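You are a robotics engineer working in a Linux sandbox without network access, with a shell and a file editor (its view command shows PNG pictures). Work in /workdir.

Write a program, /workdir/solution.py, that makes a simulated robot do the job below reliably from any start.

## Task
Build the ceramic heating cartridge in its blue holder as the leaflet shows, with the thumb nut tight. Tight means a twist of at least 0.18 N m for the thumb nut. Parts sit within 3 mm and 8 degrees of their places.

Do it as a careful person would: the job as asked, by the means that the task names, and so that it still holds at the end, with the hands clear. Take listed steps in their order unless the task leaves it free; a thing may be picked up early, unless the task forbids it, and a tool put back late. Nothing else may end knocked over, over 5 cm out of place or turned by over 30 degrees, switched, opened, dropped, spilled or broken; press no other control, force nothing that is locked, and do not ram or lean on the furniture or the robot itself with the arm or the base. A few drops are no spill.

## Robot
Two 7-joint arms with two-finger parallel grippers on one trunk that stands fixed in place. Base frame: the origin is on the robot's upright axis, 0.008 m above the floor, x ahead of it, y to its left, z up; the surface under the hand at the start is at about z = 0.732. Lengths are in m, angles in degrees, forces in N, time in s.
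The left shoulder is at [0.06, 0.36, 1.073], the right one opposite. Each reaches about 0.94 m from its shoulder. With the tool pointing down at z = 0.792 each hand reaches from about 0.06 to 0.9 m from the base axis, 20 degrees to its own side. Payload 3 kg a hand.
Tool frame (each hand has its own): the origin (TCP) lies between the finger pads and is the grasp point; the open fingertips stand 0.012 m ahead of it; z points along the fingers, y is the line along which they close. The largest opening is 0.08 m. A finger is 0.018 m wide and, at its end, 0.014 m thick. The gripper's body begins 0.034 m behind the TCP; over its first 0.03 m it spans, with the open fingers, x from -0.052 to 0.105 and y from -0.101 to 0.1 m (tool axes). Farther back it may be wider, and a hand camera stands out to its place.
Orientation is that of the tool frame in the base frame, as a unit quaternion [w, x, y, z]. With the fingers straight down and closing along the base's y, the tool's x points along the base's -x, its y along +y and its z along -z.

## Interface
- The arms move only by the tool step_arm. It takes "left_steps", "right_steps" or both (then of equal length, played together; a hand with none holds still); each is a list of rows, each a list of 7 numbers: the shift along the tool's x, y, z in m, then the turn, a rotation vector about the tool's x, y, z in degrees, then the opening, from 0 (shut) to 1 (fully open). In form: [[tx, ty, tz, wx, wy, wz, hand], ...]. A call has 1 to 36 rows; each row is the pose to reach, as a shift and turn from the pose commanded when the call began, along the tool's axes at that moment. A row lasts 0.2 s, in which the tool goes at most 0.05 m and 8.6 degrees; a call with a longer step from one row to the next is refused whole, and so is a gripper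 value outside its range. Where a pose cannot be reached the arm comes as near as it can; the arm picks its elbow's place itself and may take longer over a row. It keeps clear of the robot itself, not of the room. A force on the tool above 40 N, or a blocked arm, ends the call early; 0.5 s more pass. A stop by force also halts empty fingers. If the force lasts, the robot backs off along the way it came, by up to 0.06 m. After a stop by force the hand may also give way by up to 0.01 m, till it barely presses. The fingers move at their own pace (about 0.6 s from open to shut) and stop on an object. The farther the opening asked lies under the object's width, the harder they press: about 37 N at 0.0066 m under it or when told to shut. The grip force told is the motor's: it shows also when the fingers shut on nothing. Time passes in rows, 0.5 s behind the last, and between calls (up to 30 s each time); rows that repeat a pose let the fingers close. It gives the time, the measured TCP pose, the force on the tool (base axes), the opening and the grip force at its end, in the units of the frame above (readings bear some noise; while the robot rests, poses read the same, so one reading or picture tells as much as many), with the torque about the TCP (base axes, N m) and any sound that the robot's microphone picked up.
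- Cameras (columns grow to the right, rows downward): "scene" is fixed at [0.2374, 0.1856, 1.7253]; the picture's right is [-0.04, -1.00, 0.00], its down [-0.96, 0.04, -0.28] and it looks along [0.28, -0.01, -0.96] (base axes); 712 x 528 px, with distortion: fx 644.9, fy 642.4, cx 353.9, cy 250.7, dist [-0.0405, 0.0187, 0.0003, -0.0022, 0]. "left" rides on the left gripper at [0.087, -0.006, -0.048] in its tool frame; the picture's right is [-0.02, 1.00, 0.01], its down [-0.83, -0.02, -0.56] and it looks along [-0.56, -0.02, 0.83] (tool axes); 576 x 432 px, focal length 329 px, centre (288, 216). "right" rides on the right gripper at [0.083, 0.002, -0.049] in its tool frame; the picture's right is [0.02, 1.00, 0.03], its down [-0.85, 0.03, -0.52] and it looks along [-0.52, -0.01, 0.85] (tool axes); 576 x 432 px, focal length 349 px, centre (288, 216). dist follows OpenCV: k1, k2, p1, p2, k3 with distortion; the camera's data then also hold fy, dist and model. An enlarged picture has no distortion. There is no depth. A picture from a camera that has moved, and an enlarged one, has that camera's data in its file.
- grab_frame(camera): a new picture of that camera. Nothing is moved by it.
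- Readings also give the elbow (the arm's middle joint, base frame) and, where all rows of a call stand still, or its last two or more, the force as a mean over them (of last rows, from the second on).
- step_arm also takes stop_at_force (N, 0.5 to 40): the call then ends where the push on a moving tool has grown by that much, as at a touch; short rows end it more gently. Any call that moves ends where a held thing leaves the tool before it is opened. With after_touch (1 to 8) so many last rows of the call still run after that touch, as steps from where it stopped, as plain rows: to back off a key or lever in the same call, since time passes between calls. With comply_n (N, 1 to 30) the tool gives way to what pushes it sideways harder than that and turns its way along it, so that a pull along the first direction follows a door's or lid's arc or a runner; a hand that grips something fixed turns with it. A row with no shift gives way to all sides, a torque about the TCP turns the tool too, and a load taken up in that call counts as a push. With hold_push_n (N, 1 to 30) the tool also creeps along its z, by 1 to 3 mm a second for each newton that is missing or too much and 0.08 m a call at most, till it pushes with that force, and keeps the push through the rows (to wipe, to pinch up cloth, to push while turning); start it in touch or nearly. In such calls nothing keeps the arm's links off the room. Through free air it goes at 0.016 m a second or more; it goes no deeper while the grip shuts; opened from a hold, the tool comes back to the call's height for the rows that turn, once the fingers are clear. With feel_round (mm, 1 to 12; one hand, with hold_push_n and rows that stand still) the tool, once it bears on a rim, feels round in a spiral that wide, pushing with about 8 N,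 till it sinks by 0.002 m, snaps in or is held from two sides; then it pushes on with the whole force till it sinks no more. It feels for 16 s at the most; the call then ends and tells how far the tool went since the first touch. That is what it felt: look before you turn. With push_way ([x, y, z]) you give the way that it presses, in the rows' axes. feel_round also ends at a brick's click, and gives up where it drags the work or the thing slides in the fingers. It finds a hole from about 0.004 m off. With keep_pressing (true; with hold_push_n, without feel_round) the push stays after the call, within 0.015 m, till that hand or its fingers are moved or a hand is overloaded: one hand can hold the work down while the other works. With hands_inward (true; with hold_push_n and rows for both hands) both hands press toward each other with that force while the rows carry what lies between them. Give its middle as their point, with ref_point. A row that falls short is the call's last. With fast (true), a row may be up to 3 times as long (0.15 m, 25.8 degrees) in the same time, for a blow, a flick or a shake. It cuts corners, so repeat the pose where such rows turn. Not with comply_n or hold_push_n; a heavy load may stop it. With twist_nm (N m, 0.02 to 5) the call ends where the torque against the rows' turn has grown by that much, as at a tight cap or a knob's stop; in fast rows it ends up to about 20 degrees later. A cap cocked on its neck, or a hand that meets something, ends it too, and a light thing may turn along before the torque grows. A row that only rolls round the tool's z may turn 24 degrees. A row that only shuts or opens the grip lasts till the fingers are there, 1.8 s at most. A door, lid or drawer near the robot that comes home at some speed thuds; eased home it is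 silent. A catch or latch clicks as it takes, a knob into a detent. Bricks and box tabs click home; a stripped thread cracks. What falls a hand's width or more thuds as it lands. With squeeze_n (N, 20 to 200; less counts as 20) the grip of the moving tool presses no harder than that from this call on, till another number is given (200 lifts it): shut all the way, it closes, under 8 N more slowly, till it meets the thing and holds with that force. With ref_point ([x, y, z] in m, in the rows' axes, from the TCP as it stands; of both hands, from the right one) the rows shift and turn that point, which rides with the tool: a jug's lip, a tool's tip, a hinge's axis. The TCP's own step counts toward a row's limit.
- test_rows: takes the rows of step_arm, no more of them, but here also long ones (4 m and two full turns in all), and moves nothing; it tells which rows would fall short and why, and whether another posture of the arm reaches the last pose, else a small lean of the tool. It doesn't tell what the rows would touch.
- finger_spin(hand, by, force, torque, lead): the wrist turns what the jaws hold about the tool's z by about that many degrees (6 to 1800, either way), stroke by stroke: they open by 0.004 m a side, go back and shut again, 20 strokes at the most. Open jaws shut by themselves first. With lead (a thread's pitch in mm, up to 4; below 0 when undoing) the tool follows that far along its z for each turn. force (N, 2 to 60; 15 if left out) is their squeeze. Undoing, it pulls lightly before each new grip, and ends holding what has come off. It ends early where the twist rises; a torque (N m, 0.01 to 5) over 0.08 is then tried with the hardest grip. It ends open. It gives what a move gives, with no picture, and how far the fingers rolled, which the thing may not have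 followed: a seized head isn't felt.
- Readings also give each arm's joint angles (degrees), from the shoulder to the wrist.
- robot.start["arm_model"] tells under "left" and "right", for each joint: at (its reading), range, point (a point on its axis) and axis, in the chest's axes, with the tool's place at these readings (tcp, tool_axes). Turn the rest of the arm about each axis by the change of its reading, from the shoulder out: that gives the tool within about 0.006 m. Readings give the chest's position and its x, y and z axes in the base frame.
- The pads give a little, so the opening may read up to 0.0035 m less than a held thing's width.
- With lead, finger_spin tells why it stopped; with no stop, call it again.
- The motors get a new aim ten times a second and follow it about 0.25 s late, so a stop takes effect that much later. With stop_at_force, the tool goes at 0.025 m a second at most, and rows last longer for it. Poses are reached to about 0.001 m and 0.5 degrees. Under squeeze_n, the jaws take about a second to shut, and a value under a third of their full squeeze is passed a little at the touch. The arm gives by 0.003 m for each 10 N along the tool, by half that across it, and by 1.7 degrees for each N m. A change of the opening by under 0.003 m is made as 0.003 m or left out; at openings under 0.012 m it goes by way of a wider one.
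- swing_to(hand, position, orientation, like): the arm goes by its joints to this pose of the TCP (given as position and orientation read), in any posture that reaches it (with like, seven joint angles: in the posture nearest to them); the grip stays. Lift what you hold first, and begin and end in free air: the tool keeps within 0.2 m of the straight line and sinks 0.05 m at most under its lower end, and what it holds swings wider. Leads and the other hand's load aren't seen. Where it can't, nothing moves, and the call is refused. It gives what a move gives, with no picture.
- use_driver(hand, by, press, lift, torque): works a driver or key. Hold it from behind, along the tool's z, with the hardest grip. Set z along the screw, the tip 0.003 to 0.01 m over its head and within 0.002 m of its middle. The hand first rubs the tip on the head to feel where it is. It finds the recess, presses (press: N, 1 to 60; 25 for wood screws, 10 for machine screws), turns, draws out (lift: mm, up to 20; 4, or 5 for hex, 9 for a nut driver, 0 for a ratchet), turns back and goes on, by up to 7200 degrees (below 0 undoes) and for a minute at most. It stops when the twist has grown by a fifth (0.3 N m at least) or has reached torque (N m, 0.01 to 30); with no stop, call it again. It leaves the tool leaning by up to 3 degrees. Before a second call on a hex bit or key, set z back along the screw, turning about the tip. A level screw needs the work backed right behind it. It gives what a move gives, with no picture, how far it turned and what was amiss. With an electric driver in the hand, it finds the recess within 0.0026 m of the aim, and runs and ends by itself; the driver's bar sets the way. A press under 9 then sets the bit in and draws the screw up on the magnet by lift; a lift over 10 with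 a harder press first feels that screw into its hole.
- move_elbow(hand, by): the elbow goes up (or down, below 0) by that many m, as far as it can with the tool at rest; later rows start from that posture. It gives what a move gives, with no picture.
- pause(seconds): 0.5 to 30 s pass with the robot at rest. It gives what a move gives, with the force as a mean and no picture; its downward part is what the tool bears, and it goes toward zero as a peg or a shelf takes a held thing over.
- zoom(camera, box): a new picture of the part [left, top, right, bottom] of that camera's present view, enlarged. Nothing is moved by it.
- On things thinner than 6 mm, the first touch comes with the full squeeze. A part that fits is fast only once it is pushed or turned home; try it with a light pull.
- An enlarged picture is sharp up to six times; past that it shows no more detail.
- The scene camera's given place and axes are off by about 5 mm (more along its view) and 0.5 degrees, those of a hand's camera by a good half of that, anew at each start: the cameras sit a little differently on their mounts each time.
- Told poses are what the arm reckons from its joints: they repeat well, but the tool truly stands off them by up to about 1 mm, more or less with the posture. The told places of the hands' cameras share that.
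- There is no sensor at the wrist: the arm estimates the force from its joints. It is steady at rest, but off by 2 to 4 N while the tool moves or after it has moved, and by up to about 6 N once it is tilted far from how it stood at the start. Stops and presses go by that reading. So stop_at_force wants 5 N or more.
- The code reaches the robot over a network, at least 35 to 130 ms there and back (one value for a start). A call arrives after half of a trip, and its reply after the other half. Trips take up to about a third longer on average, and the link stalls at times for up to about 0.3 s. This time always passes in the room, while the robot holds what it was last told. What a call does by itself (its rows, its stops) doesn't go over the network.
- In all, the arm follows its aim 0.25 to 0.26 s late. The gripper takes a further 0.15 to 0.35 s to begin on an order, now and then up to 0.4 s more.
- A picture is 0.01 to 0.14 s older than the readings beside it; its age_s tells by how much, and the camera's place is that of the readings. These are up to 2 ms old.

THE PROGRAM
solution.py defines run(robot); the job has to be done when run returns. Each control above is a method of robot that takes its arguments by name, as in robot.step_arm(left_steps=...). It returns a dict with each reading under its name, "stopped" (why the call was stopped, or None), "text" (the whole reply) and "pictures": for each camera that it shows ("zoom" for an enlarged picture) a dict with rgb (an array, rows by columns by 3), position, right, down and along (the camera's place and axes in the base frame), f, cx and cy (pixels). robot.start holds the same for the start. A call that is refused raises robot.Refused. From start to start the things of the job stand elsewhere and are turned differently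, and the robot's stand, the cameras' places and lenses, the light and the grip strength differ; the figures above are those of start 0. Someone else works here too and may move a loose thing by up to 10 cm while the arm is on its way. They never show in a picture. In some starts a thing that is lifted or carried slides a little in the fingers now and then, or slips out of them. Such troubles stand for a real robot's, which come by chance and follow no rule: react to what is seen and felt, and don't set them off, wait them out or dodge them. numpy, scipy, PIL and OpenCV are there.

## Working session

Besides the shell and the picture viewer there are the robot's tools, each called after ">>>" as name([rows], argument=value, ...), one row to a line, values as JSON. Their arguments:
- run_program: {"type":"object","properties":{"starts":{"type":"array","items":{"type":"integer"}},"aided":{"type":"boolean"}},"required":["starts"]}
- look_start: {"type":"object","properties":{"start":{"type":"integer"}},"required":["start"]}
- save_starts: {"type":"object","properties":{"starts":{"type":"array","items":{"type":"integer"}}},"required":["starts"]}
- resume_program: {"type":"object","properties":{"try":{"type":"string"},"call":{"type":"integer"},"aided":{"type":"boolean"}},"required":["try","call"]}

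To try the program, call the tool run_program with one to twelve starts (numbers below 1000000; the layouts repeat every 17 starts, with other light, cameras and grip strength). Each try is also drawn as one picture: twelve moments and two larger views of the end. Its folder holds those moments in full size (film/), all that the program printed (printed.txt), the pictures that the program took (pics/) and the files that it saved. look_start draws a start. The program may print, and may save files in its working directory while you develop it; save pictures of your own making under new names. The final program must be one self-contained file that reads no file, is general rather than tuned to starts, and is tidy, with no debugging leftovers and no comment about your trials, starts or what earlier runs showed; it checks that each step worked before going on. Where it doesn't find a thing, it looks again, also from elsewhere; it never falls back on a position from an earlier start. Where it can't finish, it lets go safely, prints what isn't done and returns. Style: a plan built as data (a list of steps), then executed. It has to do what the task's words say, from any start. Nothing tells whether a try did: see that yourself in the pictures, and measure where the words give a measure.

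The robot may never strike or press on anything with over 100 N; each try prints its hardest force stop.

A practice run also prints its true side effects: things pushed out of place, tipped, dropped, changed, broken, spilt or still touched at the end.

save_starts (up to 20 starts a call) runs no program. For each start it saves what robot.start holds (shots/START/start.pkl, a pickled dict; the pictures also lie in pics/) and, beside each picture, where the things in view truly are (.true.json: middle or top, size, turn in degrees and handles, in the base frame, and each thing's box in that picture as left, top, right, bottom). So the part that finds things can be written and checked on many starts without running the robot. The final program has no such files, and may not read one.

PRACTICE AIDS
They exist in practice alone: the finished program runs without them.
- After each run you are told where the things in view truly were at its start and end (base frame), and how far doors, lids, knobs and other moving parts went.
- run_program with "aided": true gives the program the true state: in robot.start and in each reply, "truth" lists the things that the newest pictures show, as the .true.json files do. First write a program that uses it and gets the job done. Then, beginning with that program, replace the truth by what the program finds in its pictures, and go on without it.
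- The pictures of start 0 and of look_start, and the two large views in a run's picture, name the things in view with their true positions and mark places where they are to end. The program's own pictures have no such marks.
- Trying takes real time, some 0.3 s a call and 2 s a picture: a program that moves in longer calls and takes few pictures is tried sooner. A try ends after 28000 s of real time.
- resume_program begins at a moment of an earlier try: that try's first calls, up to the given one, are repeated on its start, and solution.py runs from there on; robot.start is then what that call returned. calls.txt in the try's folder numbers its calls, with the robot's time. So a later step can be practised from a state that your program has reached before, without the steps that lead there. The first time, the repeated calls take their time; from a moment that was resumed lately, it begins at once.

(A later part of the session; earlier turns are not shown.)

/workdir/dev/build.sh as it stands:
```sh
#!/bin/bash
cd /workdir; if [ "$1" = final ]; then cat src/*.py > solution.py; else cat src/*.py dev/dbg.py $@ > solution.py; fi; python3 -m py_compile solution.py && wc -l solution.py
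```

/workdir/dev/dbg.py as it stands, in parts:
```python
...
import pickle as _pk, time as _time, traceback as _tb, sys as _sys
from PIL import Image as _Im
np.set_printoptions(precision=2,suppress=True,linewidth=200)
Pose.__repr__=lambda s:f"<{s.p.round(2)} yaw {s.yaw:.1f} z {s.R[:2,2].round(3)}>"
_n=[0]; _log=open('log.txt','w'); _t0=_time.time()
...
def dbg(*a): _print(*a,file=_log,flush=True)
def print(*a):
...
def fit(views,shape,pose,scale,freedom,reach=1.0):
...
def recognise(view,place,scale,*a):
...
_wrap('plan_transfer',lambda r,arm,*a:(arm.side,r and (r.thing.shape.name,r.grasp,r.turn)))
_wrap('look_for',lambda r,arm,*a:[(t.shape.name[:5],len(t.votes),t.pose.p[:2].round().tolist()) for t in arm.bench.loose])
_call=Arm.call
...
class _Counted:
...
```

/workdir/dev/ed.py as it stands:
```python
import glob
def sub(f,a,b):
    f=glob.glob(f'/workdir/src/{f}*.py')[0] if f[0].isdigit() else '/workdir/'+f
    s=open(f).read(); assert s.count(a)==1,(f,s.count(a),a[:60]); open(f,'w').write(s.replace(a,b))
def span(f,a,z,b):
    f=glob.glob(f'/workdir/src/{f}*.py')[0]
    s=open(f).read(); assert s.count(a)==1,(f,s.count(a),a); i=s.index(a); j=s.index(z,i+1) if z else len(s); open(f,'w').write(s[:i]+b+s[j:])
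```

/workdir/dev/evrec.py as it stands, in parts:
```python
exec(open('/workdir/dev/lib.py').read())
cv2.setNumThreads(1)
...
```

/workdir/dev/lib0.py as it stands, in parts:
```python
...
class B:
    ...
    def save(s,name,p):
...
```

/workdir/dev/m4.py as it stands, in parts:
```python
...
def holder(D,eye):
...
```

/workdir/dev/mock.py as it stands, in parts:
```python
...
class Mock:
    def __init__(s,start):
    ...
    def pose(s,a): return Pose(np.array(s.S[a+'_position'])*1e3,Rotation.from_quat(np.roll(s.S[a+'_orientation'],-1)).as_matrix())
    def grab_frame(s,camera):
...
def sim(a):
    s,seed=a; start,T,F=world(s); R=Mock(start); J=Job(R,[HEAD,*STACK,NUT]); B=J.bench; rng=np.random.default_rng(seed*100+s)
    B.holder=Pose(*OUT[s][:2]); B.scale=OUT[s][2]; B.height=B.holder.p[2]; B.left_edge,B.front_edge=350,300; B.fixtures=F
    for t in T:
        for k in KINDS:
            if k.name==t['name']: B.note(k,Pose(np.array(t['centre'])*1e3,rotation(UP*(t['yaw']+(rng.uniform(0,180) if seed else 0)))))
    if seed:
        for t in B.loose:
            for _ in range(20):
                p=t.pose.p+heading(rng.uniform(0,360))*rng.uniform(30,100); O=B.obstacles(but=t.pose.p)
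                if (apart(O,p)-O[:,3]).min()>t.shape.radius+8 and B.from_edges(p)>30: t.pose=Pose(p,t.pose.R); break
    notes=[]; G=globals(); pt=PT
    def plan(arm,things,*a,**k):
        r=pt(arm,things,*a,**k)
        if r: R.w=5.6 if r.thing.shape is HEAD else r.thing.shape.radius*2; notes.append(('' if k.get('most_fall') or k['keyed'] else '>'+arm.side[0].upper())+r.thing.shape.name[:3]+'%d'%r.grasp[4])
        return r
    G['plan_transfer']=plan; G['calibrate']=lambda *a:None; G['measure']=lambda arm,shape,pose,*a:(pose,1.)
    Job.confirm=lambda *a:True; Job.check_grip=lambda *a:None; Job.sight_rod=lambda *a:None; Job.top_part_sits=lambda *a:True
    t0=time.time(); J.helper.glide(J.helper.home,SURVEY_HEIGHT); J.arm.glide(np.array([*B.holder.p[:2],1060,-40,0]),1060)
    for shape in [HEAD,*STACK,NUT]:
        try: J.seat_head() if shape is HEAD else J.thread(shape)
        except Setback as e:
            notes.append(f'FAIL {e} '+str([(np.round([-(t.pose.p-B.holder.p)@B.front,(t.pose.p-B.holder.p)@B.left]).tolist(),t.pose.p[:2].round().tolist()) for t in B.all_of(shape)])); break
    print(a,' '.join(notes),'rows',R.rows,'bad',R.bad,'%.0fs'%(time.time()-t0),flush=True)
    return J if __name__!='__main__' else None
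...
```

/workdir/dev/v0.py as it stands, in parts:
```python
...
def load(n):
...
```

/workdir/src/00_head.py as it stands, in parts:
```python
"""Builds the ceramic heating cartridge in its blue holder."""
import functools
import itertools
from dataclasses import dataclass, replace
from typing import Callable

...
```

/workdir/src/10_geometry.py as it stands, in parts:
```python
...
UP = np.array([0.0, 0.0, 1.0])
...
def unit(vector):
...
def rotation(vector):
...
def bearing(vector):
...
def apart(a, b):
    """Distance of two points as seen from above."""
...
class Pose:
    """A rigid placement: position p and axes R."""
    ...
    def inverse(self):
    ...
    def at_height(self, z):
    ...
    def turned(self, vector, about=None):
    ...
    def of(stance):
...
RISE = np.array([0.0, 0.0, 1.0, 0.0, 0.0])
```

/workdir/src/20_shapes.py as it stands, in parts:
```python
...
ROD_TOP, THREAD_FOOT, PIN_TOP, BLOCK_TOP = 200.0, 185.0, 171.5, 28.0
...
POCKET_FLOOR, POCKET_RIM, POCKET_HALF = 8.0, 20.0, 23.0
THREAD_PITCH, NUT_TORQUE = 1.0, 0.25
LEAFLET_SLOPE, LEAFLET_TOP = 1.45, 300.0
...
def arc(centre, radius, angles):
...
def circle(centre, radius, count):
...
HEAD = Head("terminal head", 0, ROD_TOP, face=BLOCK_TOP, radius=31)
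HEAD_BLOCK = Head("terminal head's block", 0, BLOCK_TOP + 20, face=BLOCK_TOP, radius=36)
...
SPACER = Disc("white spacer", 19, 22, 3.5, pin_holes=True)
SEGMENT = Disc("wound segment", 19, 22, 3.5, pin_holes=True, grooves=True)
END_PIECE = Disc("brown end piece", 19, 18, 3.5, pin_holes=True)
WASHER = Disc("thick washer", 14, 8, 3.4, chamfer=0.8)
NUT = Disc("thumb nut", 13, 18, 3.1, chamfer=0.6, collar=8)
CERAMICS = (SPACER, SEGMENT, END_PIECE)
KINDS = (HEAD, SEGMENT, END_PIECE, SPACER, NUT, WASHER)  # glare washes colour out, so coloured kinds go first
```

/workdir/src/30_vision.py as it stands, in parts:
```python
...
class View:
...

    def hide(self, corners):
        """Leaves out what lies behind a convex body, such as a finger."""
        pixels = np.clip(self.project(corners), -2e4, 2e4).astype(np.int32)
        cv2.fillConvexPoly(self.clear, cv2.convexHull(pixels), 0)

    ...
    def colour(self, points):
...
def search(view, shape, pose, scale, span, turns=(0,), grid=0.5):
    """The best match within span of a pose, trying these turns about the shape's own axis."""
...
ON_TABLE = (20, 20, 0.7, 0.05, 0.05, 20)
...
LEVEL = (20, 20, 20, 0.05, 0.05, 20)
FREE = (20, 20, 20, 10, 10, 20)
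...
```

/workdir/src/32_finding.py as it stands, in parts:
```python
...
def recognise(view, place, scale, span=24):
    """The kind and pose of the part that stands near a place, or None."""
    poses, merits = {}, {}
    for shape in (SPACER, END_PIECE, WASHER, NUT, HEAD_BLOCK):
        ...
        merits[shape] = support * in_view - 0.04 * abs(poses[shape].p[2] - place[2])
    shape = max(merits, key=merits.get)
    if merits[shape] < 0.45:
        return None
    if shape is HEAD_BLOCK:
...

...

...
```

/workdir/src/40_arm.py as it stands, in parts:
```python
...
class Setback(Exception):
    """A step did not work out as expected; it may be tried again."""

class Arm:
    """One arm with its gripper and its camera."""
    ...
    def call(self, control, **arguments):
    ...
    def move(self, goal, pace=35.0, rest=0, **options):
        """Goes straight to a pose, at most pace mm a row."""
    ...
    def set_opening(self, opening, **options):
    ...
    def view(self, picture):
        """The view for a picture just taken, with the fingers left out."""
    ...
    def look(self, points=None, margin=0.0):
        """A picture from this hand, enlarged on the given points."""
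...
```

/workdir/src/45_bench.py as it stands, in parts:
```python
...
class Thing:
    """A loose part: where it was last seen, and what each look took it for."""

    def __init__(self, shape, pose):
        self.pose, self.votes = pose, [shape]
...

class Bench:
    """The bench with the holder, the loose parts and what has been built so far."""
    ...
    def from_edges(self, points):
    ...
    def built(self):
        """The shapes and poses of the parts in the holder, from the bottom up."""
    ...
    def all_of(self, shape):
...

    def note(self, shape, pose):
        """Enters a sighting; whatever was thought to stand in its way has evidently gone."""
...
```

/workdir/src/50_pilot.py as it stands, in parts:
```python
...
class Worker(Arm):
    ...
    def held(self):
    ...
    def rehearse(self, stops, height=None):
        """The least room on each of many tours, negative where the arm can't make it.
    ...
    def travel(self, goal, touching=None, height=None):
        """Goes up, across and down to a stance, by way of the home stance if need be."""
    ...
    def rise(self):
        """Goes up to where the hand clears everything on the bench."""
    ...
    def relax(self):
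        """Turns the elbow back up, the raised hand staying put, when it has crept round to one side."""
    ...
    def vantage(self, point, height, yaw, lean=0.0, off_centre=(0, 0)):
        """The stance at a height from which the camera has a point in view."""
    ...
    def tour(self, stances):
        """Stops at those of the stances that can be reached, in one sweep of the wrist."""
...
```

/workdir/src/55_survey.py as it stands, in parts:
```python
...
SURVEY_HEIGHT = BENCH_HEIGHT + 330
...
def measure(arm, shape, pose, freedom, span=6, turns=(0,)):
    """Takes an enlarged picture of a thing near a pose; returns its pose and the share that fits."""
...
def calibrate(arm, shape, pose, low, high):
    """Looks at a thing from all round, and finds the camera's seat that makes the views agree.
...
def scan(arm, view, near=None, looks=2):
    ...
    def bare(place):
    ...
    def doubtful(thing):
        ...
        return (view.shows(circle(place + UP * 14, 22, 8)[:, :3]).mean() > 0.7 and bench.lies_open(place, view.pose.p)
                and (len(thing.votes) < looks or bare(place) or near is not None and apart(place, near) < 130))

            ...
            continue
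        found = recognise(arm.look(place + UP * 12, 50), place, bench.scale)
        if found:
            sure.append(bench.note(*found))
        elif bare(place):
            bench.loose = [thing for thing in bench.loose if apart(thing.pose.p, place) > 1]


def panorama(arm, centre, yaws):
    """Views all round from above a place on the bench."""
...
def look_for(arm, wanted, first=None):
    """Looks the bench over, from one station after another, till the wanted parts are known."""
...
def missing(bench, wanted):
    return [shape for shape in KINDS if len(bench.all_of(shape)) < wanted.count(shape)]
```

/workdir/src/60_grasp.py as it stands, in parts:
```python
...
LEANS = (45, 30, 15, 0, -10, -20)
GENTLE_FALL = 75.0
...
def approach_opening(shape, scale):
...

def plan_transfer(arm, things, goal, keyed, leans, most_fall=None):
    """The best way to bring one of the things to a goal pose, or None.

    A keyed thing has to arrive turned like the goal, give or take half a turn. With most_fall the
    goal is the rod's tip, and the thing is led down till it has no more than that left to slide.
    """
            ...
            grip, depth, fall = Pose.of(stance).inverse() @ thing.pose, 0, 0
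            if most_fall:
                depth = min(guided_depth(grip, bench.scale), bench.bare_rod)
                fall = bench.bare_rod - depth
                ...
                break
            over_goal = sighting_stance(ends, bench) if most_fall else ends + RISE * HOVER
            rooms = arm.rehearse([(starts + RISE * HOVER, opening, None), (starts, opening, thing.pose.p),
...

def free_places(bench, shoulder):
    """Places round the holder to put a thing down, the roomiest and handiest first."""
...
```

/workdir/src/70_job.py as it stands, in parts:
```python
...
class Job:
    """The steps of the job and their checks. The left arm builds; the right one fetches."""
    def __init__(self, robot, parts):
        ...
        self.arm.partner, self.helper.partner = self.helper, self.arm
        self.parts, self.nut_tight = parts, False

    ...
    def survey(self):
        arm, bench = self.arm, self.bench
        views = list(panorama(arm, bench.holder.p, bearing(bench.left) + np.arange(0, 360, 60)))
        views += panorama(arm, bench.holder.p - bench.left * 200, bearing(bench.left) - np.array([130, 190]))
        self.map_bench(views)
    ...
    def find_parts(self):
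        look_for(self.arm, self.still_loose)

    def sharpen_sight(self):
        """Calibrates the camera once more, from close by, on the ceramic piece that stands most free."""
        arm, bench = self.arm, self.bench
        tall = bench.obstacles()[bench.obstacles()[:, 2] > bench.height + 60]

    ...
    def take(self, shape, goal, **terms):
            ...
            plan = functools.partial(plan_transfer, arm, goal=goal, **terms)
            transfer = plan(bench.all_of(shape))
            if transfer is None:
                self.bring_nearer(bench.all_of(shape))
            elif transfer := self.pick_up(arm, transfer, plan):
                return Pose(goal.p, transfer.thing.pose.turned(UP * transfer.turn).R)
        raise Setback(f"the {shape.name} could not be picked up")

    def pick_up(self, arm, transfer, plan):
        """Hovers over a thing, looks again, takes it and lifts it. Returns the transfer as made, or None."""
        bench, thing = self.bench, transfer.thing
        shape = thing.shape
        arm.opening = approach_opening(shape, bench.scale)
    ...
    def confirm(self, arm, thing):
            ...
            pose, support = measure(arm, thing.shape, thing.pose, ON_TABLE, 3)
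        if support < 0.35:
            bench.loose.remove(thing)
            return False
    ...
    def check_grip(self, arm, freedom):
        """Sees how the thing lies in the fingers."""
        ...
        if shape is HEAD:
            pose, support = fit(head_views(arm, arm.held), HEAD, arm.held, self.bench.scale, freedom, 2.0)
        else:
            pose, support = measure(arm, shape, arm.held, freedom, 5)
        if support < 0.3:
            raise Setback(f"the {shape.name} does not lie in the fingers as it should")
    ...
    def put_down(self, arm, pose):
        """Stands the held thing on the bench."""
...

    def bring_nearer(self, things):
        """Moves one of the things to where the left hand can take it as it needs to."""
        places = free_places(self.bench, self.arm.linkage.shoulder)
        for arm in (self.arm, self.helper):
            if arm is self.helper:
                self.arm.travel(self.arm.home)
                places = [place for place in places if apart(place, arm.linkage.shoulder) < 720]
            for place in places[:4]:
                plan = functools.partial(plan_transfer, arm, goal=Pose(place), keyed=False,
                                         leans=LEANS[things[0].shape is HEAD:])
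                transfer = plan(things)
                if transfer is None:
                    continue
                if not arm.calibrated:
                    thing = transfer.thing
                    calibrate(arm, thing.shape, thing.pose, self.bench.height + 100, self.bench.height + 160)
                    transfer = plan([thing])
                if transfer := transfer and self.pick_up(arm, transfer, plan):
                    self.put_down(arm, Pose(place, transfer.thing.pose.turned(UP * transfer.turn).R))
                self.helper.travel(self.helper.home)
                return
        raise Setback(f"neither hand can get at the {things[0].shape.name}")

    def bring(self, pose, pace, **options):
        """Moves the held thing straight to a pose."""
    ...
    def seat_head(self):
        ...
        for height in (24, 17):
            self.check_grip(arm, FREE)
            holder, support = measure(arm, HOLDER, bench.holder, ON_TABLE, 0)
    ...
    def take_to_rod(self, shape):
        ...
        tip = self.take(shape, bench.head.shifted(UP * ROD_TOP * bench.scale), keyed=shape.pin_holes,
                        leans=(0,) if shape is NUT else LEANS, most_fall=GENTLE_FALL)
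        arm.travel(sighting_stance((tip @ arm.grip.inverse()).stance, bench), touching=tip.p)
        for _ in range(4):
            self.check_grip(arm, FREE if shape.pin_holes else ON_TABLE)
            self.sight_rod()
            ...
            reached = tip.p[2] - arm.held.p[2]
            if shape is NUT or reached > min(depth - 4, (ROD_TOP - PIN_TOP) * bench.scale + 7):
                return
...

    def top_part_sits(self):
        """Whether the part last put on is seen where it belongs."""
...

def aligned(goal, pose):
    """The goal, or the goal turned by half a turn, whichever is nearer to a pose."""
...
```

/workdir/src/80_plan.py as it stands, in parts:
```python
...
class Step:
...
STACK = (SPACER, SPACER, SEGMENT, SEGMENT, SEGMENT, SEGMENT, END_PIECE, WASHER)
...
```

```bash
cd /workdir && cat > dev/t4.py <<'E'

def run(robot):
    S=dict(robot.start); R=_Counted(robot); L=Arm(R,'left',S)
    print(S['left_finger_force'],L.width)
    def tr():
        r=robot.grab_frame(camera='left'); return [(int(t['yaw']),t['foot_top_z'][0]) for t in r['truth'] if t['name'][:3] in('thu','ter')]
    for tq in (0.25,0.25,0.25,0.35,0.5,0.8):
        r=L.call('finger_spin',hand='left',by=1440 if tq<.3 else 200,lead=1.0,torque=tq)
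        print(tq,r['stopped'],[l for l in r['text'].split('\n') if not l.startswith(('left','right','chest','time'))],L.pose.p,tr())
    L.set_opening(0); print(S['left_finger_force'],L.width)
    L.set_opening(0); print(S['left_finger_force'],L.width)
    _Im.fromarray(L.look(L.pose.p,30).rgb).save('a.png')
E
dev/build.sh dev/t4.py
```

```text
1670 solution.py
```

>>> resume_program(try="014_start16", call=458, aided=true)

```text
start 16: the program ran to its end; ended at 743 s after 16 calls; force stops 0; side effects: cart nut is still touched; picture: runs/018_start16/film.png
truly, at the start (base frame, m): terminal head middle [0.775, 0.106, 0.834], turned 85.0 degrees; white spacer middle [0.636, 0.204, 0.746], turned -118.0 degrees; white spacer middle [0.402, 0.005, 0.746], turned 81.0 degrees; wound segment middle [0.6, -0.057, 0.746], turned 14.0 degrees; wound segment middle [0.523, 0.101, 0.746], turned 127.0 degrees; wound segment middle [0.799, -0.183, 0.746], turned -45.0 degrees; wound segment middle [0.457, 0.15, 0.746], turned -34.0 degrees; brown end piece middle [0.723, 0.026, 0.745], turned 140.0 degrees; thick washer middle [0.507, -0.144, 0.74], turned 65.0 degrees; thumb nut middle [0.582, 0.336, 0.745], turned 164.0 degrees; copper short element middle [0.771, -0.385, 0.803], turned -98.0 degrees
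truly, at the end (base frame, m): terminal head middle [0.615, 0.073, 0.842], turned 80.0 degrees; white spacer middle [0.615, 0.073, 0.782], turned -101.0 degrees; white spacer middle [0.615, 0.073, 0.803], turned 79.0 degrees; wound segment middle [0.615, 0.074, 0.846], turned 80.0 degrees; wound segment middle [0.615, 0.073, 0.825], turned 78.0 degrees; wound segment middle [0.616, 0.072, 0.889], turned 79.0 degrees; wound segment middle [0.616, 0.073, 0.868], turned -100.0 degrees; brown end piece middle [0.616, 0.073, 0.909], turned 79.0 degrees; thick washer middle [0.616, 0.073, 0.922], turned 69.0 degrees; thumb nut middle [0.615, 0.073, 0.934], turned 84.0 degrees; round cover middle [0.653, -0.57, 0.905], turned -98.0 degrees; cartridge leaflet middle [0.939, 0.034, 0.859], turned -98.0 degrees; small boiler middle [0.664, -0.571, 0.813], turned -98.0 degrees; copper short element middle [0.771, -0.385, 0.803], turned -98.0 degrees
20.2 24.1
0.25 None ['fingers rolled: 1210.0', 'strokes: 7'] [615.9  71.8 943.8] [(80, 0.744), (37, 0.927)]
0.25 the twist at the wrist rose to the torque asked for ['fingers rolled: 576.0', 'strokes: 6', 'stopped: the twist at the wrist rose to the torque asked for'] [615.6  72.6 941.2] [(80, 0.744), (135, 0.926)]
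0.25 the twist at the wrist rose to the torque asked for ['fingers rolled: 2.0', 'strokes: 2', 'stopped: the twist at the wrist rose to the torque asked for'] [615.2  71.7 941. ] [(83, 0.744), (122, 0.926)]
0.35 None ['fingers rolled: 200.0', 'strokes: 3'] [615.4  72.6 941.8] [(80, 0.744), (92, 0.926)]
0.5 it turns too hard, or the strokes slip, at about 0.34 N m ['fingers rolled: 160.0', 'strokes: 4', 'stopped: it turns too hard, or the strokes slip, at about 0.34 N m'] [615.2  72.4 941.7] [(81, 0.744), (86, 0.926)]
0.8 None ['fingers rolled: 200.0', 'strokes: 3'] [614.6  72.8 941.8] [(80, 0.744), (84, 0.926)]
19.8 24.8
19.8 24.8
```

```bash
cd /workdir && grep -h -E "fit#.* (confirm|check_grip|top_part_sits|sight_rod|seat_head)|CALIB|PLAN_T.*array" runs/014_start16/log.txt | sed 's/np.float64//g; s/array//g; s/  */ /g' | cut -c1-140 | head -64
```

```text
 CALIBRATE ((<[615.68 72.29 737.23] yaw 81.7 z [0. 0.]>, (0.9725045703775683)), ([-1.95, 1.89, -0.11]), ([-0.14, -0.1 , 0.22])) (17.8s)
 CALIBRATE ((<[402.59 5.49 736.18] yaw 81.5 z [0. 0.]>, (0.9830638036850188)), ([-1.8 , 2.15, -0.76]), ([-0.07, -0.12, 0.24])) (28.0s)
 PLAN_TRANSFER ('left', ('terminal head', ([775.61, 106.69, 921.78, 75. , 0. ]), (-3.494769201415238))) (0.2s)
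 fit#121 confirm terminal head's block <[775.97 106.78 736.07] yaw 85.3 z [-0. -0.]> sup 0.83 moved [ 0.04 -0.05 -0.12]
 fit#122 confirm terminal head <[775.95 106.79 735.95] yaw 85.4 z [-0. 0.]> sup 0.78 moved [-0.02 0.01 -0.12]
 fit#123 confirm terminal head <[775.97 106.79 735.95] yaw 175.3 z [-0. 0.]> sup 0.56 moved [-0.01 0.01 -0.12]
 fit#124 check_grip terminal head <[776.35 106.71 736.28] yaw 85.4 z [-0. 0.]> sup 0.78 moved [ 0.4 -0.08 0.09]
 fit#125 check_grip terminal head <[615.92 71.61 782.29] yaw 82.0 z [-0.01 -0.01]> sup 0.77 moved [-0.15 -0.19 0.61]
 fit#126 seat_head blue holder <[616.14 73.43 735.19] yaw 81.8 z [ 0. -0.]> sup 0.62 moved [ 0.46 1.14 -1. ]
 fit#127 check_grip terminal head <[615.77 73.77 767.47] yaw 82.1 z [0. 0.]> sup 0.81 moved [0.44 0.36 0.07]
 fit#128 seat_head blue holder <[616.39 73.25 735. ] yaw 81.7 z [0. 0.]> sup 0.65 moved [ 0.72 0.96 -1.18]
 fit#129 top_part_sits terminal head <[616.87 72.24 745.61] yaw 82.3 z [-0. -0.01]> sup 0.70 moved [ 0.48 -1. 1.56]
 PLAN_TRANSFER ('left', ('white spacer', ([635.75, 206.15, 753.81, 120. , 45. ]), (19.603791972909647))) (0.3s)
 fit#132 confirm white spacer <[636.44 204.88 736.16] yaw 62.0 z [-0. -0.]> sup 1.00 moved [ 0.03 0.03 -0.03]
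 fit#133 check_grip white spacer <[636.65 204.78 736.34] yaw 62.1 z [-0. -0.]> sup 1.00 moved [ 0.21 -0.1 0.15]
 fit#134 check_grip white spacer <[576.08 106.32 965.98] yaw 81.7 z [-0. -0.01]> sup 1.00 moved [-0.22 -0.1 -0.44]
 fit#135 sight_rod rod's tip <[616.32 73.1 743.92] yaw 82.0 z [-0. 0.]> sup 0.99 moved [-0.04 0.1 -0.13]
 fit#136 top_part_sits white spacer <[616.02 73.85 771.45] yaw 82.1 z [-0. 0.]> sup 0.71 moved [-0.3 0.75 -0.13]
 PLAN_TRANSFER ('left', ('white spacer', ([399.59, 5.49, 753.81, 180. , 45. ]), (0.5345863470446943))) (0.3s)
 fit#141 confirm white spacer <[402.26 5.79 736.16] yaw 81.5 z [-0. 0.]> sup 1.00 moved [-0.03 0.01 -0.02]
 fit#142 check_grip white spacer <[401.82 6.35 736.32] yaw 81.6 z [-0. 0.]> sup 1.00 moved [-0.02 -0. 0.13]
 fit#143 check_grip white spacer <[563.1 71.74 967.08] yaw 82.0 z [-0.01 -0.01]> sup 1.00 moved [ 0.3 -0.16 -0.45]
 fit#144 sight_rod rod's tip <[615.89 73.06 744.07] yaw 82.1 z [-0. 0.]> sup 0.99 moved [-0.18 -0.07 0.02]
 fit#145 top_part_sits white spacer <[615.43 73.52 793.25] yaw 81.9 z [-0. 0.]> sup 0.79 moved [-0.46 0.46 0.05]
 PLAN_TRANSFER ('left', ('wound segment', ([521.53, 98.87, 753.81, 240. , 45. ]), (-44.850558796124574))) (0.8s)
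 fit#151 confirm wound segment <[522.8 101.06 736.12] yaw 126.9 z [-0. -0.]> sup 0.98 moved [ 0.01 0.03 -0.07]
 fit#152 check_grip wound segment <[522.11 101.35 736.14] yaw 127.0 z [-0. -0.]> sup 0.98 moved [ 0.01 0.19 -0.05]
 fit#153 check_grip wound segment <[563.99 58.04 966.36] yaw 82.0 z [-0.01 0. ]> sup 1.00 moved [ 0.31 -0.25 0.22]
 fit#154 sight_rod rod's tip <[615.46 72.57 744.06] yaw 82.1 z [-0. 0.]> sup 0.98 moved [ 0.13 -0.07 0.01]
 fit#155 top_part_sits wound segment <[615.57 73.24 814.74] yaw 81.3 z [-0. 0.]> sup 0.85 moved [ 0.11 0.67 -0.09]
 PLAN_TRANSFER ('left', ('wound segment', ([600.4 , -56.75, 753.81, 210. , 0. ]), (67.82216189072756))) (0.5s)
 fit#160 confirm wound segment <[600.25 -56.9 736.22] yaw 14.3 z [-0. -0.]> sup 1.00 moved [0.01 0.06 0.04]
 fit#161 check_grip wound segment <[599.99 -56.52 736.36] yaw 14.3 z [-0. -0.]> sup 1.00 moved [0.34 0.01 0.18]
 fit#162 check_grip wound segment <[614.96 72.86 967.07] yaw 82.0 z [-0.01 0. ]> sup 0.99 moved [ 0.15 -0.39 -0.09]
 fit#163 sight_rod rod's tip <[615.57 72.58 743.96] yaw 82.3 z [-0. 0.]> sup 0.81 moved [ 0.11 0.01 -0.09]
 fit#164 top_part_sits wound segment <[615.47 73.14 836.16] yaw 82.3 z [-0. 0.]> sup 0.68 moved [-0.09 0.56 -0.3 ]
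 PLAN_TRANSFER ('left', ('wound segment', ([456.61, 150.02, 753.81, 285. , 0. ]), (-64.15075782270901))) (0.5s)
 fit#167 confirm wound segment <[456.53 149.72 736.09] yaw 146.4 z [ 0. -0.]> sup 0.95 moved [-0.06 -0.04 -0.1 ]
 fit#168 check_grip wound segment <[456.31 149.52 736.32] yaw 146.3 z [-0. -0.]> sup 0.99 moved [0.05 0.22 0.14]
 fit#169 check_grip wound segment <[615.94 72.7 967.24] yaw 82.7 z [-0.01 0. ]> sup 0.97 moved [ 0.11 -0.12 -0.08]
 fit#170 sight_rod rod's tip <[615.9 72.7 743.75] yaw 82.3 z [-0. 0.]> sup 0.95 moved [-0.24 -0.31 -0.3 ]
 fit#171 top_part_sits wound segment <[616.29 72.19 857.77] yaw 82.3 z [-0. 0.]> sup 0.82 moved [ 0.39 -0.51 -0.32]
 PLAN_TRANSFER ('right', ('wound segment', ([ 798.35, -181.81, 753.81, 15. , -10. ]), np.int64(70))) (0.4s)
 CALIBRATE ((<[ 799.09 -183.38 736.33] yaw 135.2 z [0. 0.]>, (0.983889124016047)), ([-5.23, 0.5 , 8.31]), ([-0.44, -0.15, 0.14])) (29.9s)
 PLAN_TRANSFER ('right', ('wound segment', ([ 798.35, -181.81, 753.81, 30. , -10. ]), np.int64(70))) (0.3s)
 fit#207 confirm wound segment <[ 799.04 -183.52 736.2 ] yaw 135.2 z [ 0. -0.]> sup 0.96 moved [-0. 0.11 0.01]
 fit#208 check_grip wound segment <[ 798.86 -183.45 736.41] yaw 135.4 z [ 0. -0.]> sup 0.96 moved [-0.53 -0.28 0.22]
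 PLAN_TRANSFER ('left', ('wound segment', ([484.12, 24.41, 753.81, 330. , 0. ]), (56.88437971185908))) (0.5s)
 fit#214 confirm wound segment <[484.93 24.75 736.34] yaw 25.1 z [ 0. -0.]> sup 0.94 moved [ 0.04 -0.02 0.16]
 fit#215 check_grip wound segment <[484.68 24.91 736.4 ] yaw 25.1 z [ 0. -0.]> sup 0.95 moved [-0.25 0.17 0.22]
 fit#216 check_grip wound segment <[615.33 71.87 968.33] yaw 82.0 z [-0. -0.01]> sup 0.97 moved [-0.22 -0.28 0.33]
 fit#217 sight_rod rod's tip <[616.89 72.37 744.06] yaw 82.3 z [-0. 0.]> sup 0.93 moved [ 0. -0.19 0.01]
 fit#218 top_part_sits wound segment <[617.2 71.62 879.84] yaw 81.6 z [-0. 0.]> sup 0.75 moved [ 0.31 -0.75 0.13]
 PLAN_TRANSFER ('left', ('brown end piece', ([722.82, 25.76, 751.61, 15. , 15. ]), (-58.065091552430204))) (0.5s)
 fit#224 confirm brown end piece <[723.64 26.16 736.2 ] yaw 140.4 z [0. 0.]> sup 1.00 moved [-0.08 -0.01 0.02]
 fit#225 check_grip brown end piece <[723.74 25.77 736.38] yaw 140.4 z [ 0. -0.]> sup 0.98 moved [-0.28 -0.07 0.2 ]
 fit#226 check_grip brown end piece <[631.06 59.71 969.38] yaw 82.3 z [ 0. -0.01]> sup 0.99 moved [ 0.14 -0.09 -0.4 ]
 fit#227 sight_rod rod's tip <[616.35 72.21 744.02] yaw 82.3 z [-0. 0.]> sup 0.99 moved [-0.01 0.01 -0.03]
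 fit#228 top_part_sits brown end piece <[616.32 72.69 900.82] yaw 81.7 z [-0. 0.]> sup 0.95 moved [-0.03 0.48 -0.52]
 PLAN_TRANSFER ('left', ('thick washer', ([ 507.72, -143.67, 749.68, 255. , 0. ]), np.int64(0))) (0.3s)
 fit#267 confirm thick washer <[ 507.35 -143.57 736.83] yaw -0.0 z [-0. 0.]> sup 0.90 moved [0.04 0.6 0.64]
 fit#268 check_grip thick washer <[ 506.94 -143.83 736.88] yaw -0.1 z [0. 0.]> sup 0.64 moved [0.09 0.74 0.7 ]
 fit#269 check_grip thick washer <[616.61 71.44 971.67] yaw 0.1 z [0. 0.]> sup 0.87 moved [ 0.37 -0.23 -0.31]
 fit#270 sight_rod rod's tip <[615.9 72.72 744.12] yaw 82.3 z [-0. 0.]> sup 0.98 moved [0.01 0.2 0.07]
```

```bash
cd /workdir && python3 - <<'E'
import sys; sys.path.insert(0,'/workdir/dev')
from ed import *
sub('00','import itertools\n','import itertools\nfrom collections import Counter\n')
# ---- recognition
sub('30','''    def hide(self, corners):''','''    def nearness(self, point):
        """How much this view counts for something at a point; it is 1 at a quarter of a metre."""
        return (250 / np.linalg.norm(point - self.pose.p)) ** 2

    def hide(self, corners):''')
span('32','''    shape = max(merits, key=merits.get)''',None,'''    kind = shape = max(merits, key=merits.get)

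    def tone(height, radius, angles=np.arange(0, 360, 10)):
        return np.log(view.colour(poses[shape].place(arc(UP * height, radius, angles)[:, :3] * scale)) + 8)

    def likelier(coloured, pale, tint):
        by_shape = 2 * max(view.nearness(place), 1) * (merits[coloured] - merits[pale])
        return coloured if np.clip(tint - 0.25, -0.25, 0.6) + by_shape > 0 else pale

    (red, green, blue), wood = tone(shape.face, 7.5), tone(0, shape.radius + 16)
    if shape is HEAD_BLOCK:
        kind = HEAD
    elif not shape.pin_holes:
        kind = shape = likelier(NUT, WASHER, green - blue)
    elif green - tone(shape.face, 16.5, np.arange(22.5, 360, 45))[1] > 0.35:
        kind, shape = SEGMENT, SPACER
    else:
        kind = shape = likelier(END_PIECE, SPACER, red - blue - 0.7 * (green - wood[1]))
    return (kind, poses[shape]) if merits[shape] > 0.47 else None
''')
sub('32','kind = shape = max(merits','shape = max(merits')
# ---- things
span('45','''    def __init__(self, shape, pose):''','class Bench','''    def __init__(self, pose):
        self.pose, self.votes, self.looks = pose, Counter(), 0

    @property
    def shape(self):
        return max(self.votes, key=self.votes.get)


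''')
span('45','''    def note(self, shape, pose):''',None,'''    def note(self, shape, pose, weight):
        """Enters a sighting; whatever was thought to stand in its way has evidently gone."""
        thing = next((thing for thing in self.loose if apart(thing.pose.p, pose.p) < 12), Thing(pose))
        thing.pose = pose.at_height(self.height)
        thing.votes[shape] += weight * (1 if shape in (SPACER, WASHER) else 2)  # glare can make any kind look pale
        thing.looks += 1
        self.loose = [other for other in self.loose if apart(other.pose.p, pose.p) > 25] + [thing]
        return thing
''')
sub('20','''KINDS = (HEAD, SEGMENT, END_PIECE, SPACER, NUT, WASHER)  # glare washes colour out, so coloured kinds go first
''','')
span('55','''        found = recognise(arm.look(place''','def panorama','''        found = recognise(arm.look(place + UP * 12, 50), place, bench.scale)
        if found and all(apart(found[1].p, thing.pose.p) > 25 for thing in sure):
            sure.append(bench.note(*found, view.nearness(place)))
        bench.loose = [thing for thing in bench.loose
                       if thing in sure or apart(thing.pose.p, place) > 1 or thing.looks > 1 and not bare(place)]


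''')
sub('55','len(thing.votes) < looks','thing.looks < looks')
sub('55','''    return [shape for shape in KINDS if len(bench.all_of(shape)) < wanted.count(shape)]''','''    return list((Counter(wanted) - Counter(thing.shape for thing in bench.loose)).elements())''')
# ---- planning
sub('60','''def plan_transfer(arm, things, goal, keyed, leans, most_fall=None):''','''def plan_transfer(arm, things, goal, keyed, leans, onto_rod=False, most_fall=GENTLE_FALL):''')
sub('60','''give or take half a turn. With most_fall the
    goal is the rod's tip, and the thing is led down till it has no more than that left to slide.''','''give or take half a turn. With onto_rod the
    goal is the rod's tip, and the thing is led down till it has no more than most_fall left to slide.''')
sub('60','            if most_fall:\n','            if onto_rod:\n')
sub('60','if most_fall else ends','if onto_rod else ends')
span('60','def free_places',None,'''def free_places(bench, arms):
    """Places round the holder to put a thing down, the roomiest and the handiest for these arms first."""
    places = np.vstack([circle(bench.holder.p, radius, 18)[:, :3] for radius in (140, 180, 220)])
    obstacles = bench.obstacles()
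    room = np.minimum((apart(places[:, None], obstacles) - obstacles[:, 3]).min(axis=1), bench.from_edges(places) - 20)
    strain = np.max([abs(apart(places, arm.linkage.shoulder) - 540) for arm in arms], axis=0)
    return [places[index] for index in np.argsort(strain / 4 - np.minimum(room, 90)) if room[index] > 40]
''')
# ---- job
sub('70','''        self.parts, self.nut_tight = parts, False''','''        self.parts = parts''')
sub('70','''        views = list(panorama(arm, bench.holder.p, bearing(bench.left) + np.arange(0, 360, 60)))
        views += panorama(arm, bench.holder.p - bench.left * 200, bearing(bench.left) - np.array([130, 190]))''','''        arm.travel(arm.vantage(bench.holder.p, SURVEY_HEIGHT, 0, 12))
        views = [arm.look(), *panorama(arm, bench.holder.p, bearing(bench.left) + np.arange(0, 360, 60)),
                 *panorama(arm, bench.holder.p - bench.left * 160 + bench.front * 80,
                           bearing(bench.left) - np.array([130, 190]))]''')
sub('70','''        look_for(self.arm, self.still_loose)

''','''        look_for(self.arm, self.still_loose)
        absent = missing(self.bench, self.still_loose)
        if absent:
            raise Setback("not in sight: " + ", ".join(shape.name for shape in absent))

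''')
span('70','''            transfer = plan(bench.all_of(shape))''','    def pick_up','''            transfer = plan(bench.all_of(shape))
            if transfer is None and self.bring_nearer(bench.all_of(shape)):
                continue
            transfer = transfer or plan(bench.all_of(shape), most_fall=ROD_TOP)
            if transfer is None:
                raise Setback(f"neither hand can get at the {shape.name}")
            if transfer := self.pick_up(arm, transfer, plan):
                return Pose(goal.p, transfer.thing.pose.turned(UP * transfer.turn).R)
        raise Setback(f"the {shape.name} could not be picked up")

''')
sub('70','''        if support < 0.35:
            bench.loose.remove(thing)''','''        if support < 0.4 or abs(pose.p[2] - bench.height) > 2.5:
            bench.loose.remove(thing)''')
sub('70','''            pose, support = fit(head_views(arm, arm.held), HEAD, arm.held, self.bench.scale, freedom, 2.0)
        else:
            pose, support = measure(arm, shape, arm.held, freedom, 5)
        if support < 0.3:''','''            pose, support = measure_head(arm, arm.held, freedom)
        else:
            pose, support = measure(arm, shape, arm.held, freedom, 8)
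        if support < 0.45:''')
span('70','''    def bring_nearer''','    def bring(self','''    def bring_nearer(self, things):
        """Moves one of the things to where the left hand can take it as it needs to; tells whether there is a way."""
        for arm in (self.arm, self.helper):
            if arm is self.helper:
                self.arm.travel(self.arm.home)
            for place in free_places(self.bench, {arm, self.arm})[:6]:
                plan = functools.partial(plan_transfer, arm, goal=Pose(place), keyed=False,
                                         leans=LEANS[things[0].shape is HEAD:])
                transfer = plan(things)
                if transfer is None:
                    continue
                if not arm.calibrated:
                    thing = transfer.thing
                    calibrate(arm, thing.shape, thing.pose, self.bench.height + 100, self.bench.height + 160)
                    transfer = plan([thing])
                if transfer := transfer and self.pick_up(arm, transfer, plan):
                    self.put_down(arm, Pose(place, transfer.thing.pose.turned(UP * transfer.turn).R))
                self.helper.travel(self.helper.home)
                return True
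        return False

''')
sub('70','''leans=(0,) if shape is NUT else LEANS, most_fall=GENTLE_FALL)''','''leans=LEANS, onto_rod=True)''')
sub('70','''self.check_grip(arm, FREE if shape.pin_holes else ON_TABLE)''','''self.check_grip(arm, FREE)''')
sub('70','''            if shape is NUT or reached > min(depth - 4, (ROD_TOP - PIN_TOP) * bench.scale + 7):''','''            if reached > (4 if shape is NUT else min(depth - 4, (ROD_TOP - PIN_TOP) * bench.scale + 7)):''')
span('70','''    def top_part_sits''','def aligned','''    def find_top_part(self, raised=0.0):
        """The pose of the part last put on, if it is seen in its place or at most so far above it."""
        arm, bench = self.arm, self.bench
        shape, place = bench.built()[-1]
        face = place.place(UP * shape.face * bench.scale)
        others = [arm.vantage(face, bench.travel_height, yaw, lean) for yaw, lean in zip(range(0, 360, 72), (0, 20) * 3)]
        for _ in itertools.chain([arm.pose], arm.tour(others)):
            for guess in {0, raised / 2, raised}:
                guess = place.shifted(UP * guess)
                pose, support = (measure_head(arm, guess, FREE) if shape is HEAD
                                 else measure(arm, shape, guess, LEVEL, 2))
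                if support > 0.42 and apart(pose.p, place.p) < 3 and -2.5 < pose.p[2] - place.p[2] < raised + 2.5:
                    return pose
        return None

    def check_top_part(self):
        bench = self.bench
        shape = bench.built()[-1][0]
        if self.find_top_part(NUT_TRAVEL * (shape is NUT)):
            return
        look_for(self.arm, [shape, *self.still_loose], bench.holder.p)
        if shape in missing(bench, [shape, *self.still_loose]):
            raise DeadEnd(f"the {shape.name} is seen neither in its place nor on the bench")
        if shape is HEAD:
            bench.head = None
        else:
            bench.stack.pop()
        raise Setback(f"the {shape.name} has come down beside its place")

    def spin_nut(self, by, torque):
        """Turns the nut from a grip that is centred on it; tells whether the twist stopped the turning."""
        arm, bench = self.arm, self.bench
        arm.relax()
        nut = self.find_top_part(NUT_TRAVEL)
        if nut is None:
            raise Setback("the thumb nut is not seen on the rod")
        arm.opening = approach_opening(NUT, bench.scale)
        grasp = np.array([*nut.place(UP * (NUT.height * bench.scale - 1)), arm.pose.yaw, 0])
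        arm.travel(grasp + RISE * 20, touching=nut.p)
        if arm.move(Pose.of(grasp), 5, stop_at_force=8) and arm.pose.p[2] > grasp[2] + 2:
            raise Setback("the fingers met something beside the thumb nut")
        reply = arm.call("finger_spin", hand=arm.side, by=by, lead=THREAD_PITCH, torque=torque)
        arm.set_opening(arm.opening)
        arm.rise()
        return reply["stopped"]

    def tighten_nut(self):
        for _ in range(5):
            if self.spin_nut(1080, PROOF_TORQUE) and self.find_top_part():
                break
        self.spin_nut(360, FINAL_TORQUE)

    def check_nut(self):
        if not self.spin_nut(30, PROOF_TORQUE) or not self.find_top_part():
            raise Setback("the thumb nut is not tight")

    def stand_clear(self):
        for arm in (self.helper, self.arm):
            arm.travel(arm.home)

    def recover(self):
        """Frees the hands after a setback, and trusts no earlier sighting of the loose parts."""
        for thing in self.bench.loose:
            thing.looks = 1
        for arm in (self.helper, self.arm):
            if not arm.load and arm.width < 30:
                arm.set_opening(40)
            arm.rise()
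            if arm.load:
                self.put_aside(arm)
            if arm is self.helper and self.bench.holder:
                arm.travel(arm.home)

    def put_aside(self, arm):
        for place, turn in itertools.product(free_places(self.bench, {arm, self.arm}), (0, 90, -90, 180)):
            pose = Pose(place, rotation(UP * (arm.held.yaw + turn)))
            stance = (pose @ arm.grip.inverse()).stance
            if arm.rehearse([(stance[None], approach_opening(arm.load.shape, self.bench.scale), None)])[0] > arm.MARGIN:
                return self.put_down(arm, pose)
        raise DeadEnd(f"there is no place to put the {arm.load.shape.name} down")


def head_views(arm, pose):
    scale = arm.bench.scale
    return [arm.look(pose.place(UP * 20), 60), arm.look(pose.place(np.outer([135, 195], UP) * scale), 18)]


def measure_head(arm, pose, freedom):
    """The pose of the terminal head, which may have shifted or swung about its tip, and the share that fits."""
    views, scale = head_views(arm, pose), arm.bench.scale
    shifted, tip = search(views[0], HEAD_BLOCK, pose, scale, 24, range(-40, 41, 5), 1.0), pose.place(UP * ROD_TOP * scale)
    swung = shifted.turned(np.degrees(np.cross(unit(pose.p - tip), unit(shifted.p - tip))))
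    return max((fit(views, HEAD, guess, scale, freedom, 2.5) for guess in (pose, shifted, swung)),
               key=lambda result: result[1])


''')
sub('20','THREAD_PITCH, NUT_TORQUE = 1.0, 0.25','''THREAD_PITCH, NUT_TRAVEL = 1.0, 6.0
PROOF_TORQUE, FINAL_TORQUE = 0.25, 0.42  # N m; 0.18 is asked for, and the arm's reading of it is rough''')
sub('40','''class Arm:''','''class DeadEnd(Exception):
    """The job can't be finished."""


class Arm:''')
span('80','STACK = ',None,'''STACK = (SPACER, SPACER, SEGMENT, SEGMENT, SEGMENT, SEGMENT, END_PIECE, WASHER, NUT)
PLAN = [
    Step("find the holder", Job.find_holder),
    Step("survey the bench", Job.survey),
    Step("find the parts", Job.find_parts),
    Step("calibrate the camera from close by", Job.sharpen_sight),
    Step("seat the terminal head in the holder", Job.seat_head, check=Job.check_top_part),
    *(Step(f"put a {shape.name} on the rod", Job.thread, (shape,), Job.check_top_part) for shape in STACK),
    Step("screw the thumb nut tight", Job.tighten_nut, check=Job.check_nut),
    Step("take the hands away", Job.stand_clear),
]
ATTEMPTS = 4


def carry_out(job, step, refusal):
    """Does a step and checks it, trying again after a setback. Tells whether it worked."""
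    for attempt in range(ATTEMPTS):
        try:
            if attempt:
                job.recover()
            step.action(job, *step.arguments)
            if step.check:
                step.check(job)
            return True
        except (Setback, DeadEnd, refusal) as trouble:
            print(f"Trouble with '{step.title}': {trouble}")
            if isinstance(trouble, DeadEnd):
                break
    return False


def run(robot):
    job = Job(robot, [HEAD, *STACK])
    for number, step in enumerate(PLAN):
        if not carry_out(job, step, robot.Refused):
            with contextlib.suppress(Setback, DeadEnd, robot.Refused):
                job.recover()
            print("Not done:", "; ".join(step.title for step in PLAN[number:]))
            return
        print("Done:", step.title)
''')
sub('00','import functools\n','import contextlib\nimport functools\n')
sub('dev/dbg.py','len(t.votes)','t.looks')
sub('dev/lib.py','from PIL import Image\n','from PIL import Image\nKINDS=(HEAD,SEGMENT,END_PIECE,SPACER,NUT,WASHER)\n')
sub('dev/mock.py',"if seed else 0)))))","if seed else 0)))),1)")
s=open('/workdir/dev/mock.py').read().replace('*STACK,NUT]','*STACK]').replace("k.get('most_fall') or","k.get('onto_rod') or").replace("r.thing.shape.name[:3]+","'!'*('most_fall' in k)+r.thing.shape.name[:3]+"); open('/workdir/dev/mock.py','w').write(s)
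E
OMP_NUM_THREADS=1 python3 dev/evrec.py 100 | grep -v "^miss"; OMP_NUM_THREADS=1 python3 dev/mock.py 0
```

```text
Counter({'ok': 365, 'none': 309, 'miss': 55, 'wrong': 10, 'phantom': 2})
terminal head [0.54 0.59 0.63 0.82]
wound segment [0.56 0.63 0.69 0.83]
brown end piece [0.75 0.76 0.8  0.97]
white spacer [0.65 0.77 0.91 0.98]
thumb nut [0.52 0.58 0.65 0.75]
thick washer [0.5  0.57 0.59 0.66]
none [0.23 0.41 0.83 0.85]
wrong 014_start16#202 white spacer ['wound segment'] [0.83, 0.33, 0.27, 0.38, 0.12]
phantom 014_start16#209 white spacer [] [0.85, 0.33, 0.24, 0.19, 0.13]
phantom 014_start16#211 thumb nut [] [0.2, 0.18, 0.25, 0.6, 0.11]
wrong d10#13 thick washer ['thumb nut'] [0.1, 0.14, 0.74, 0.52, 0.18]
wrong d12#25 white spacer ['brown end piece'] [0.9, 0.81, 0.2, 0.24, 0.23]
wrong d13#29 thick washer ['thumb nut'] [0.15, 0.16, 0.6, 0.57, 0.14]
wrong d15#21 thick washer ['thumb nut'] [0.11, 0.19, 0.67, 0.58, 0.14]
wrong d16#32 thick washer ['thumb nut'] [0.2, 0.19, 0.82, 0.5, 0.14]
wrong d22#29 thick washer ['thumb nut'] [0.23, 0.2, 0.6, 0.65, 0.18]
wrong d25#5 white spacer ['brown end piece'] [0.86, 0.7, 0.23, 0.26, 0.08]
wrong d25#32 white spacer ['brown end piece'] [0.85, 0.67, 0.17, 0.17, 0.14]
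wrong d26#9 white spacer ['brown end piece'] [0.73, 0.41, 0.28, 0.16, 0.15]
(11, 0) ter0 whi45 whi45 wou45 wou0 wou15 wou-10 bro15 thi0 thu15 rows 907 bad 0 5s
(10, 0) ter30 whi45 whi45 wou45 wou0 wou0 wou-20 bro0 thi15 thu0 rows 904 bad 0 6s
(13, 0) ter0 whi45 whi45 wou45 wou45 wou15 wou15 bro0 thi0 thu-10 rows 934 bad 0 5s
(12, 0) ter15 whi45 >Lwhi0 >Lwhi0 >Lwhi0 >Lwhi0 whi45 wou45 wou0 wou0 wou-10 bro15 thi30 thu0 rows 1007 bad 0 8s
(14, 0) ter0 whi45 whi45 wou45 wou0 wou0 wou0 bro30 thi15 thu0 rows 849 bad 0 5s
(15, 0) ter0 whi45 whi45 wou45 wou0 wou0 wou15 bro15 thi-10 thu0 rows 909 bad 0 7s
(16, 0) ter0 whi45 whi45 wou45 wou0 wou0 >Rwou-10 >Rwou-10 wou0 bro-20 thi0 thu0 rows 989 bad 0 9s
(17, 0) ter0 whi45 whi45 wou45 wou0 wou0 wou-20 bro0 thi-10 thu15 rows 839 bad 0 6s
(18, 0) ter0 whi45 >Lwhi30 >Lwhi30 whi45 wou45 wou0 wou0 wou0 bro0 thi0 thu0 rows 1030 bad 0 6s
(19, 0) ter0 whi45 whi45 wou45 wou0 wou0 wou0 bro-20 thi30 thu0 rows 908 bad 0 6s
(20, 0) ter0 whi45 whi45 wou45 wou0 wou0 wou15 bro15 thi-20 thu0 rows 854 bad 0 6s
(21, 0) ter0 whi45 whi45 wou45 wou0 wou0 wou0 bro0 thi0 thu0 rows 869 bad 0 5s
(22, 0) ter0 whi45 whi45 wou45 wou0 wou0 wou15 bro0 thi0 thu0 rows 851 bad 0 5s
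(23, 0) ter0 whi45 whi45 wou45 wou0 wou0 wou-10 bro-10 thi0 thu15 rows 898 bad 0 6s
(25, 0) ter0 whi45 whi45 wou45 wou0 wou0 >Lwou45 >Lwou45 wou0 bro0 thi0 thu0 rows 949 bad 0 8s
(26, 0) ter0 whi45 whi45 wou45 wou45 wou0 wou0 bro-10 thi0 thu0 rows 965 bad 0 5s
(24, 0) ter0 >Lwhi30 >Lwhi30 whi45 >Rwhi0 >Rwhi0 whi45 wou45 wou0 wou-20 wou-10 bro0 thi0 thu0 rows 1097 bad 0 28s
```

```bash
cd /workdir && grep -E "rec#(202|209|211)" runs/014_start16/log.txt; python3 dev/mont.py /tmp/m.png 3 576 /tmp/ev/0406.jpg /tmp/ev/0411.jpg /tmp/ev/0413.jpg
```

```text
  rec#202 [ 798. -182.  736.] white spacer <[ 799.04 -183.63  736.25] yaw 135.1 z [ 0. -0.]> [0.89, 0.37, 0.3, 0.42, 0.17]
  rec#209 [484.  24. 736.] white spacer <[484.89  24.77 736.38] yaw 25.2 z [ 0. -0.]> [0.86, 0.37, 0.24, 0.17, 0.09]
  rec#211 [ 492. -115.  736.] thumb nut <[ 498.91 -125.73  736.33] yaw 0.0 z [-0.  0.]> [0.21, 0.17, 0.25, 0.6, 0.18]
```

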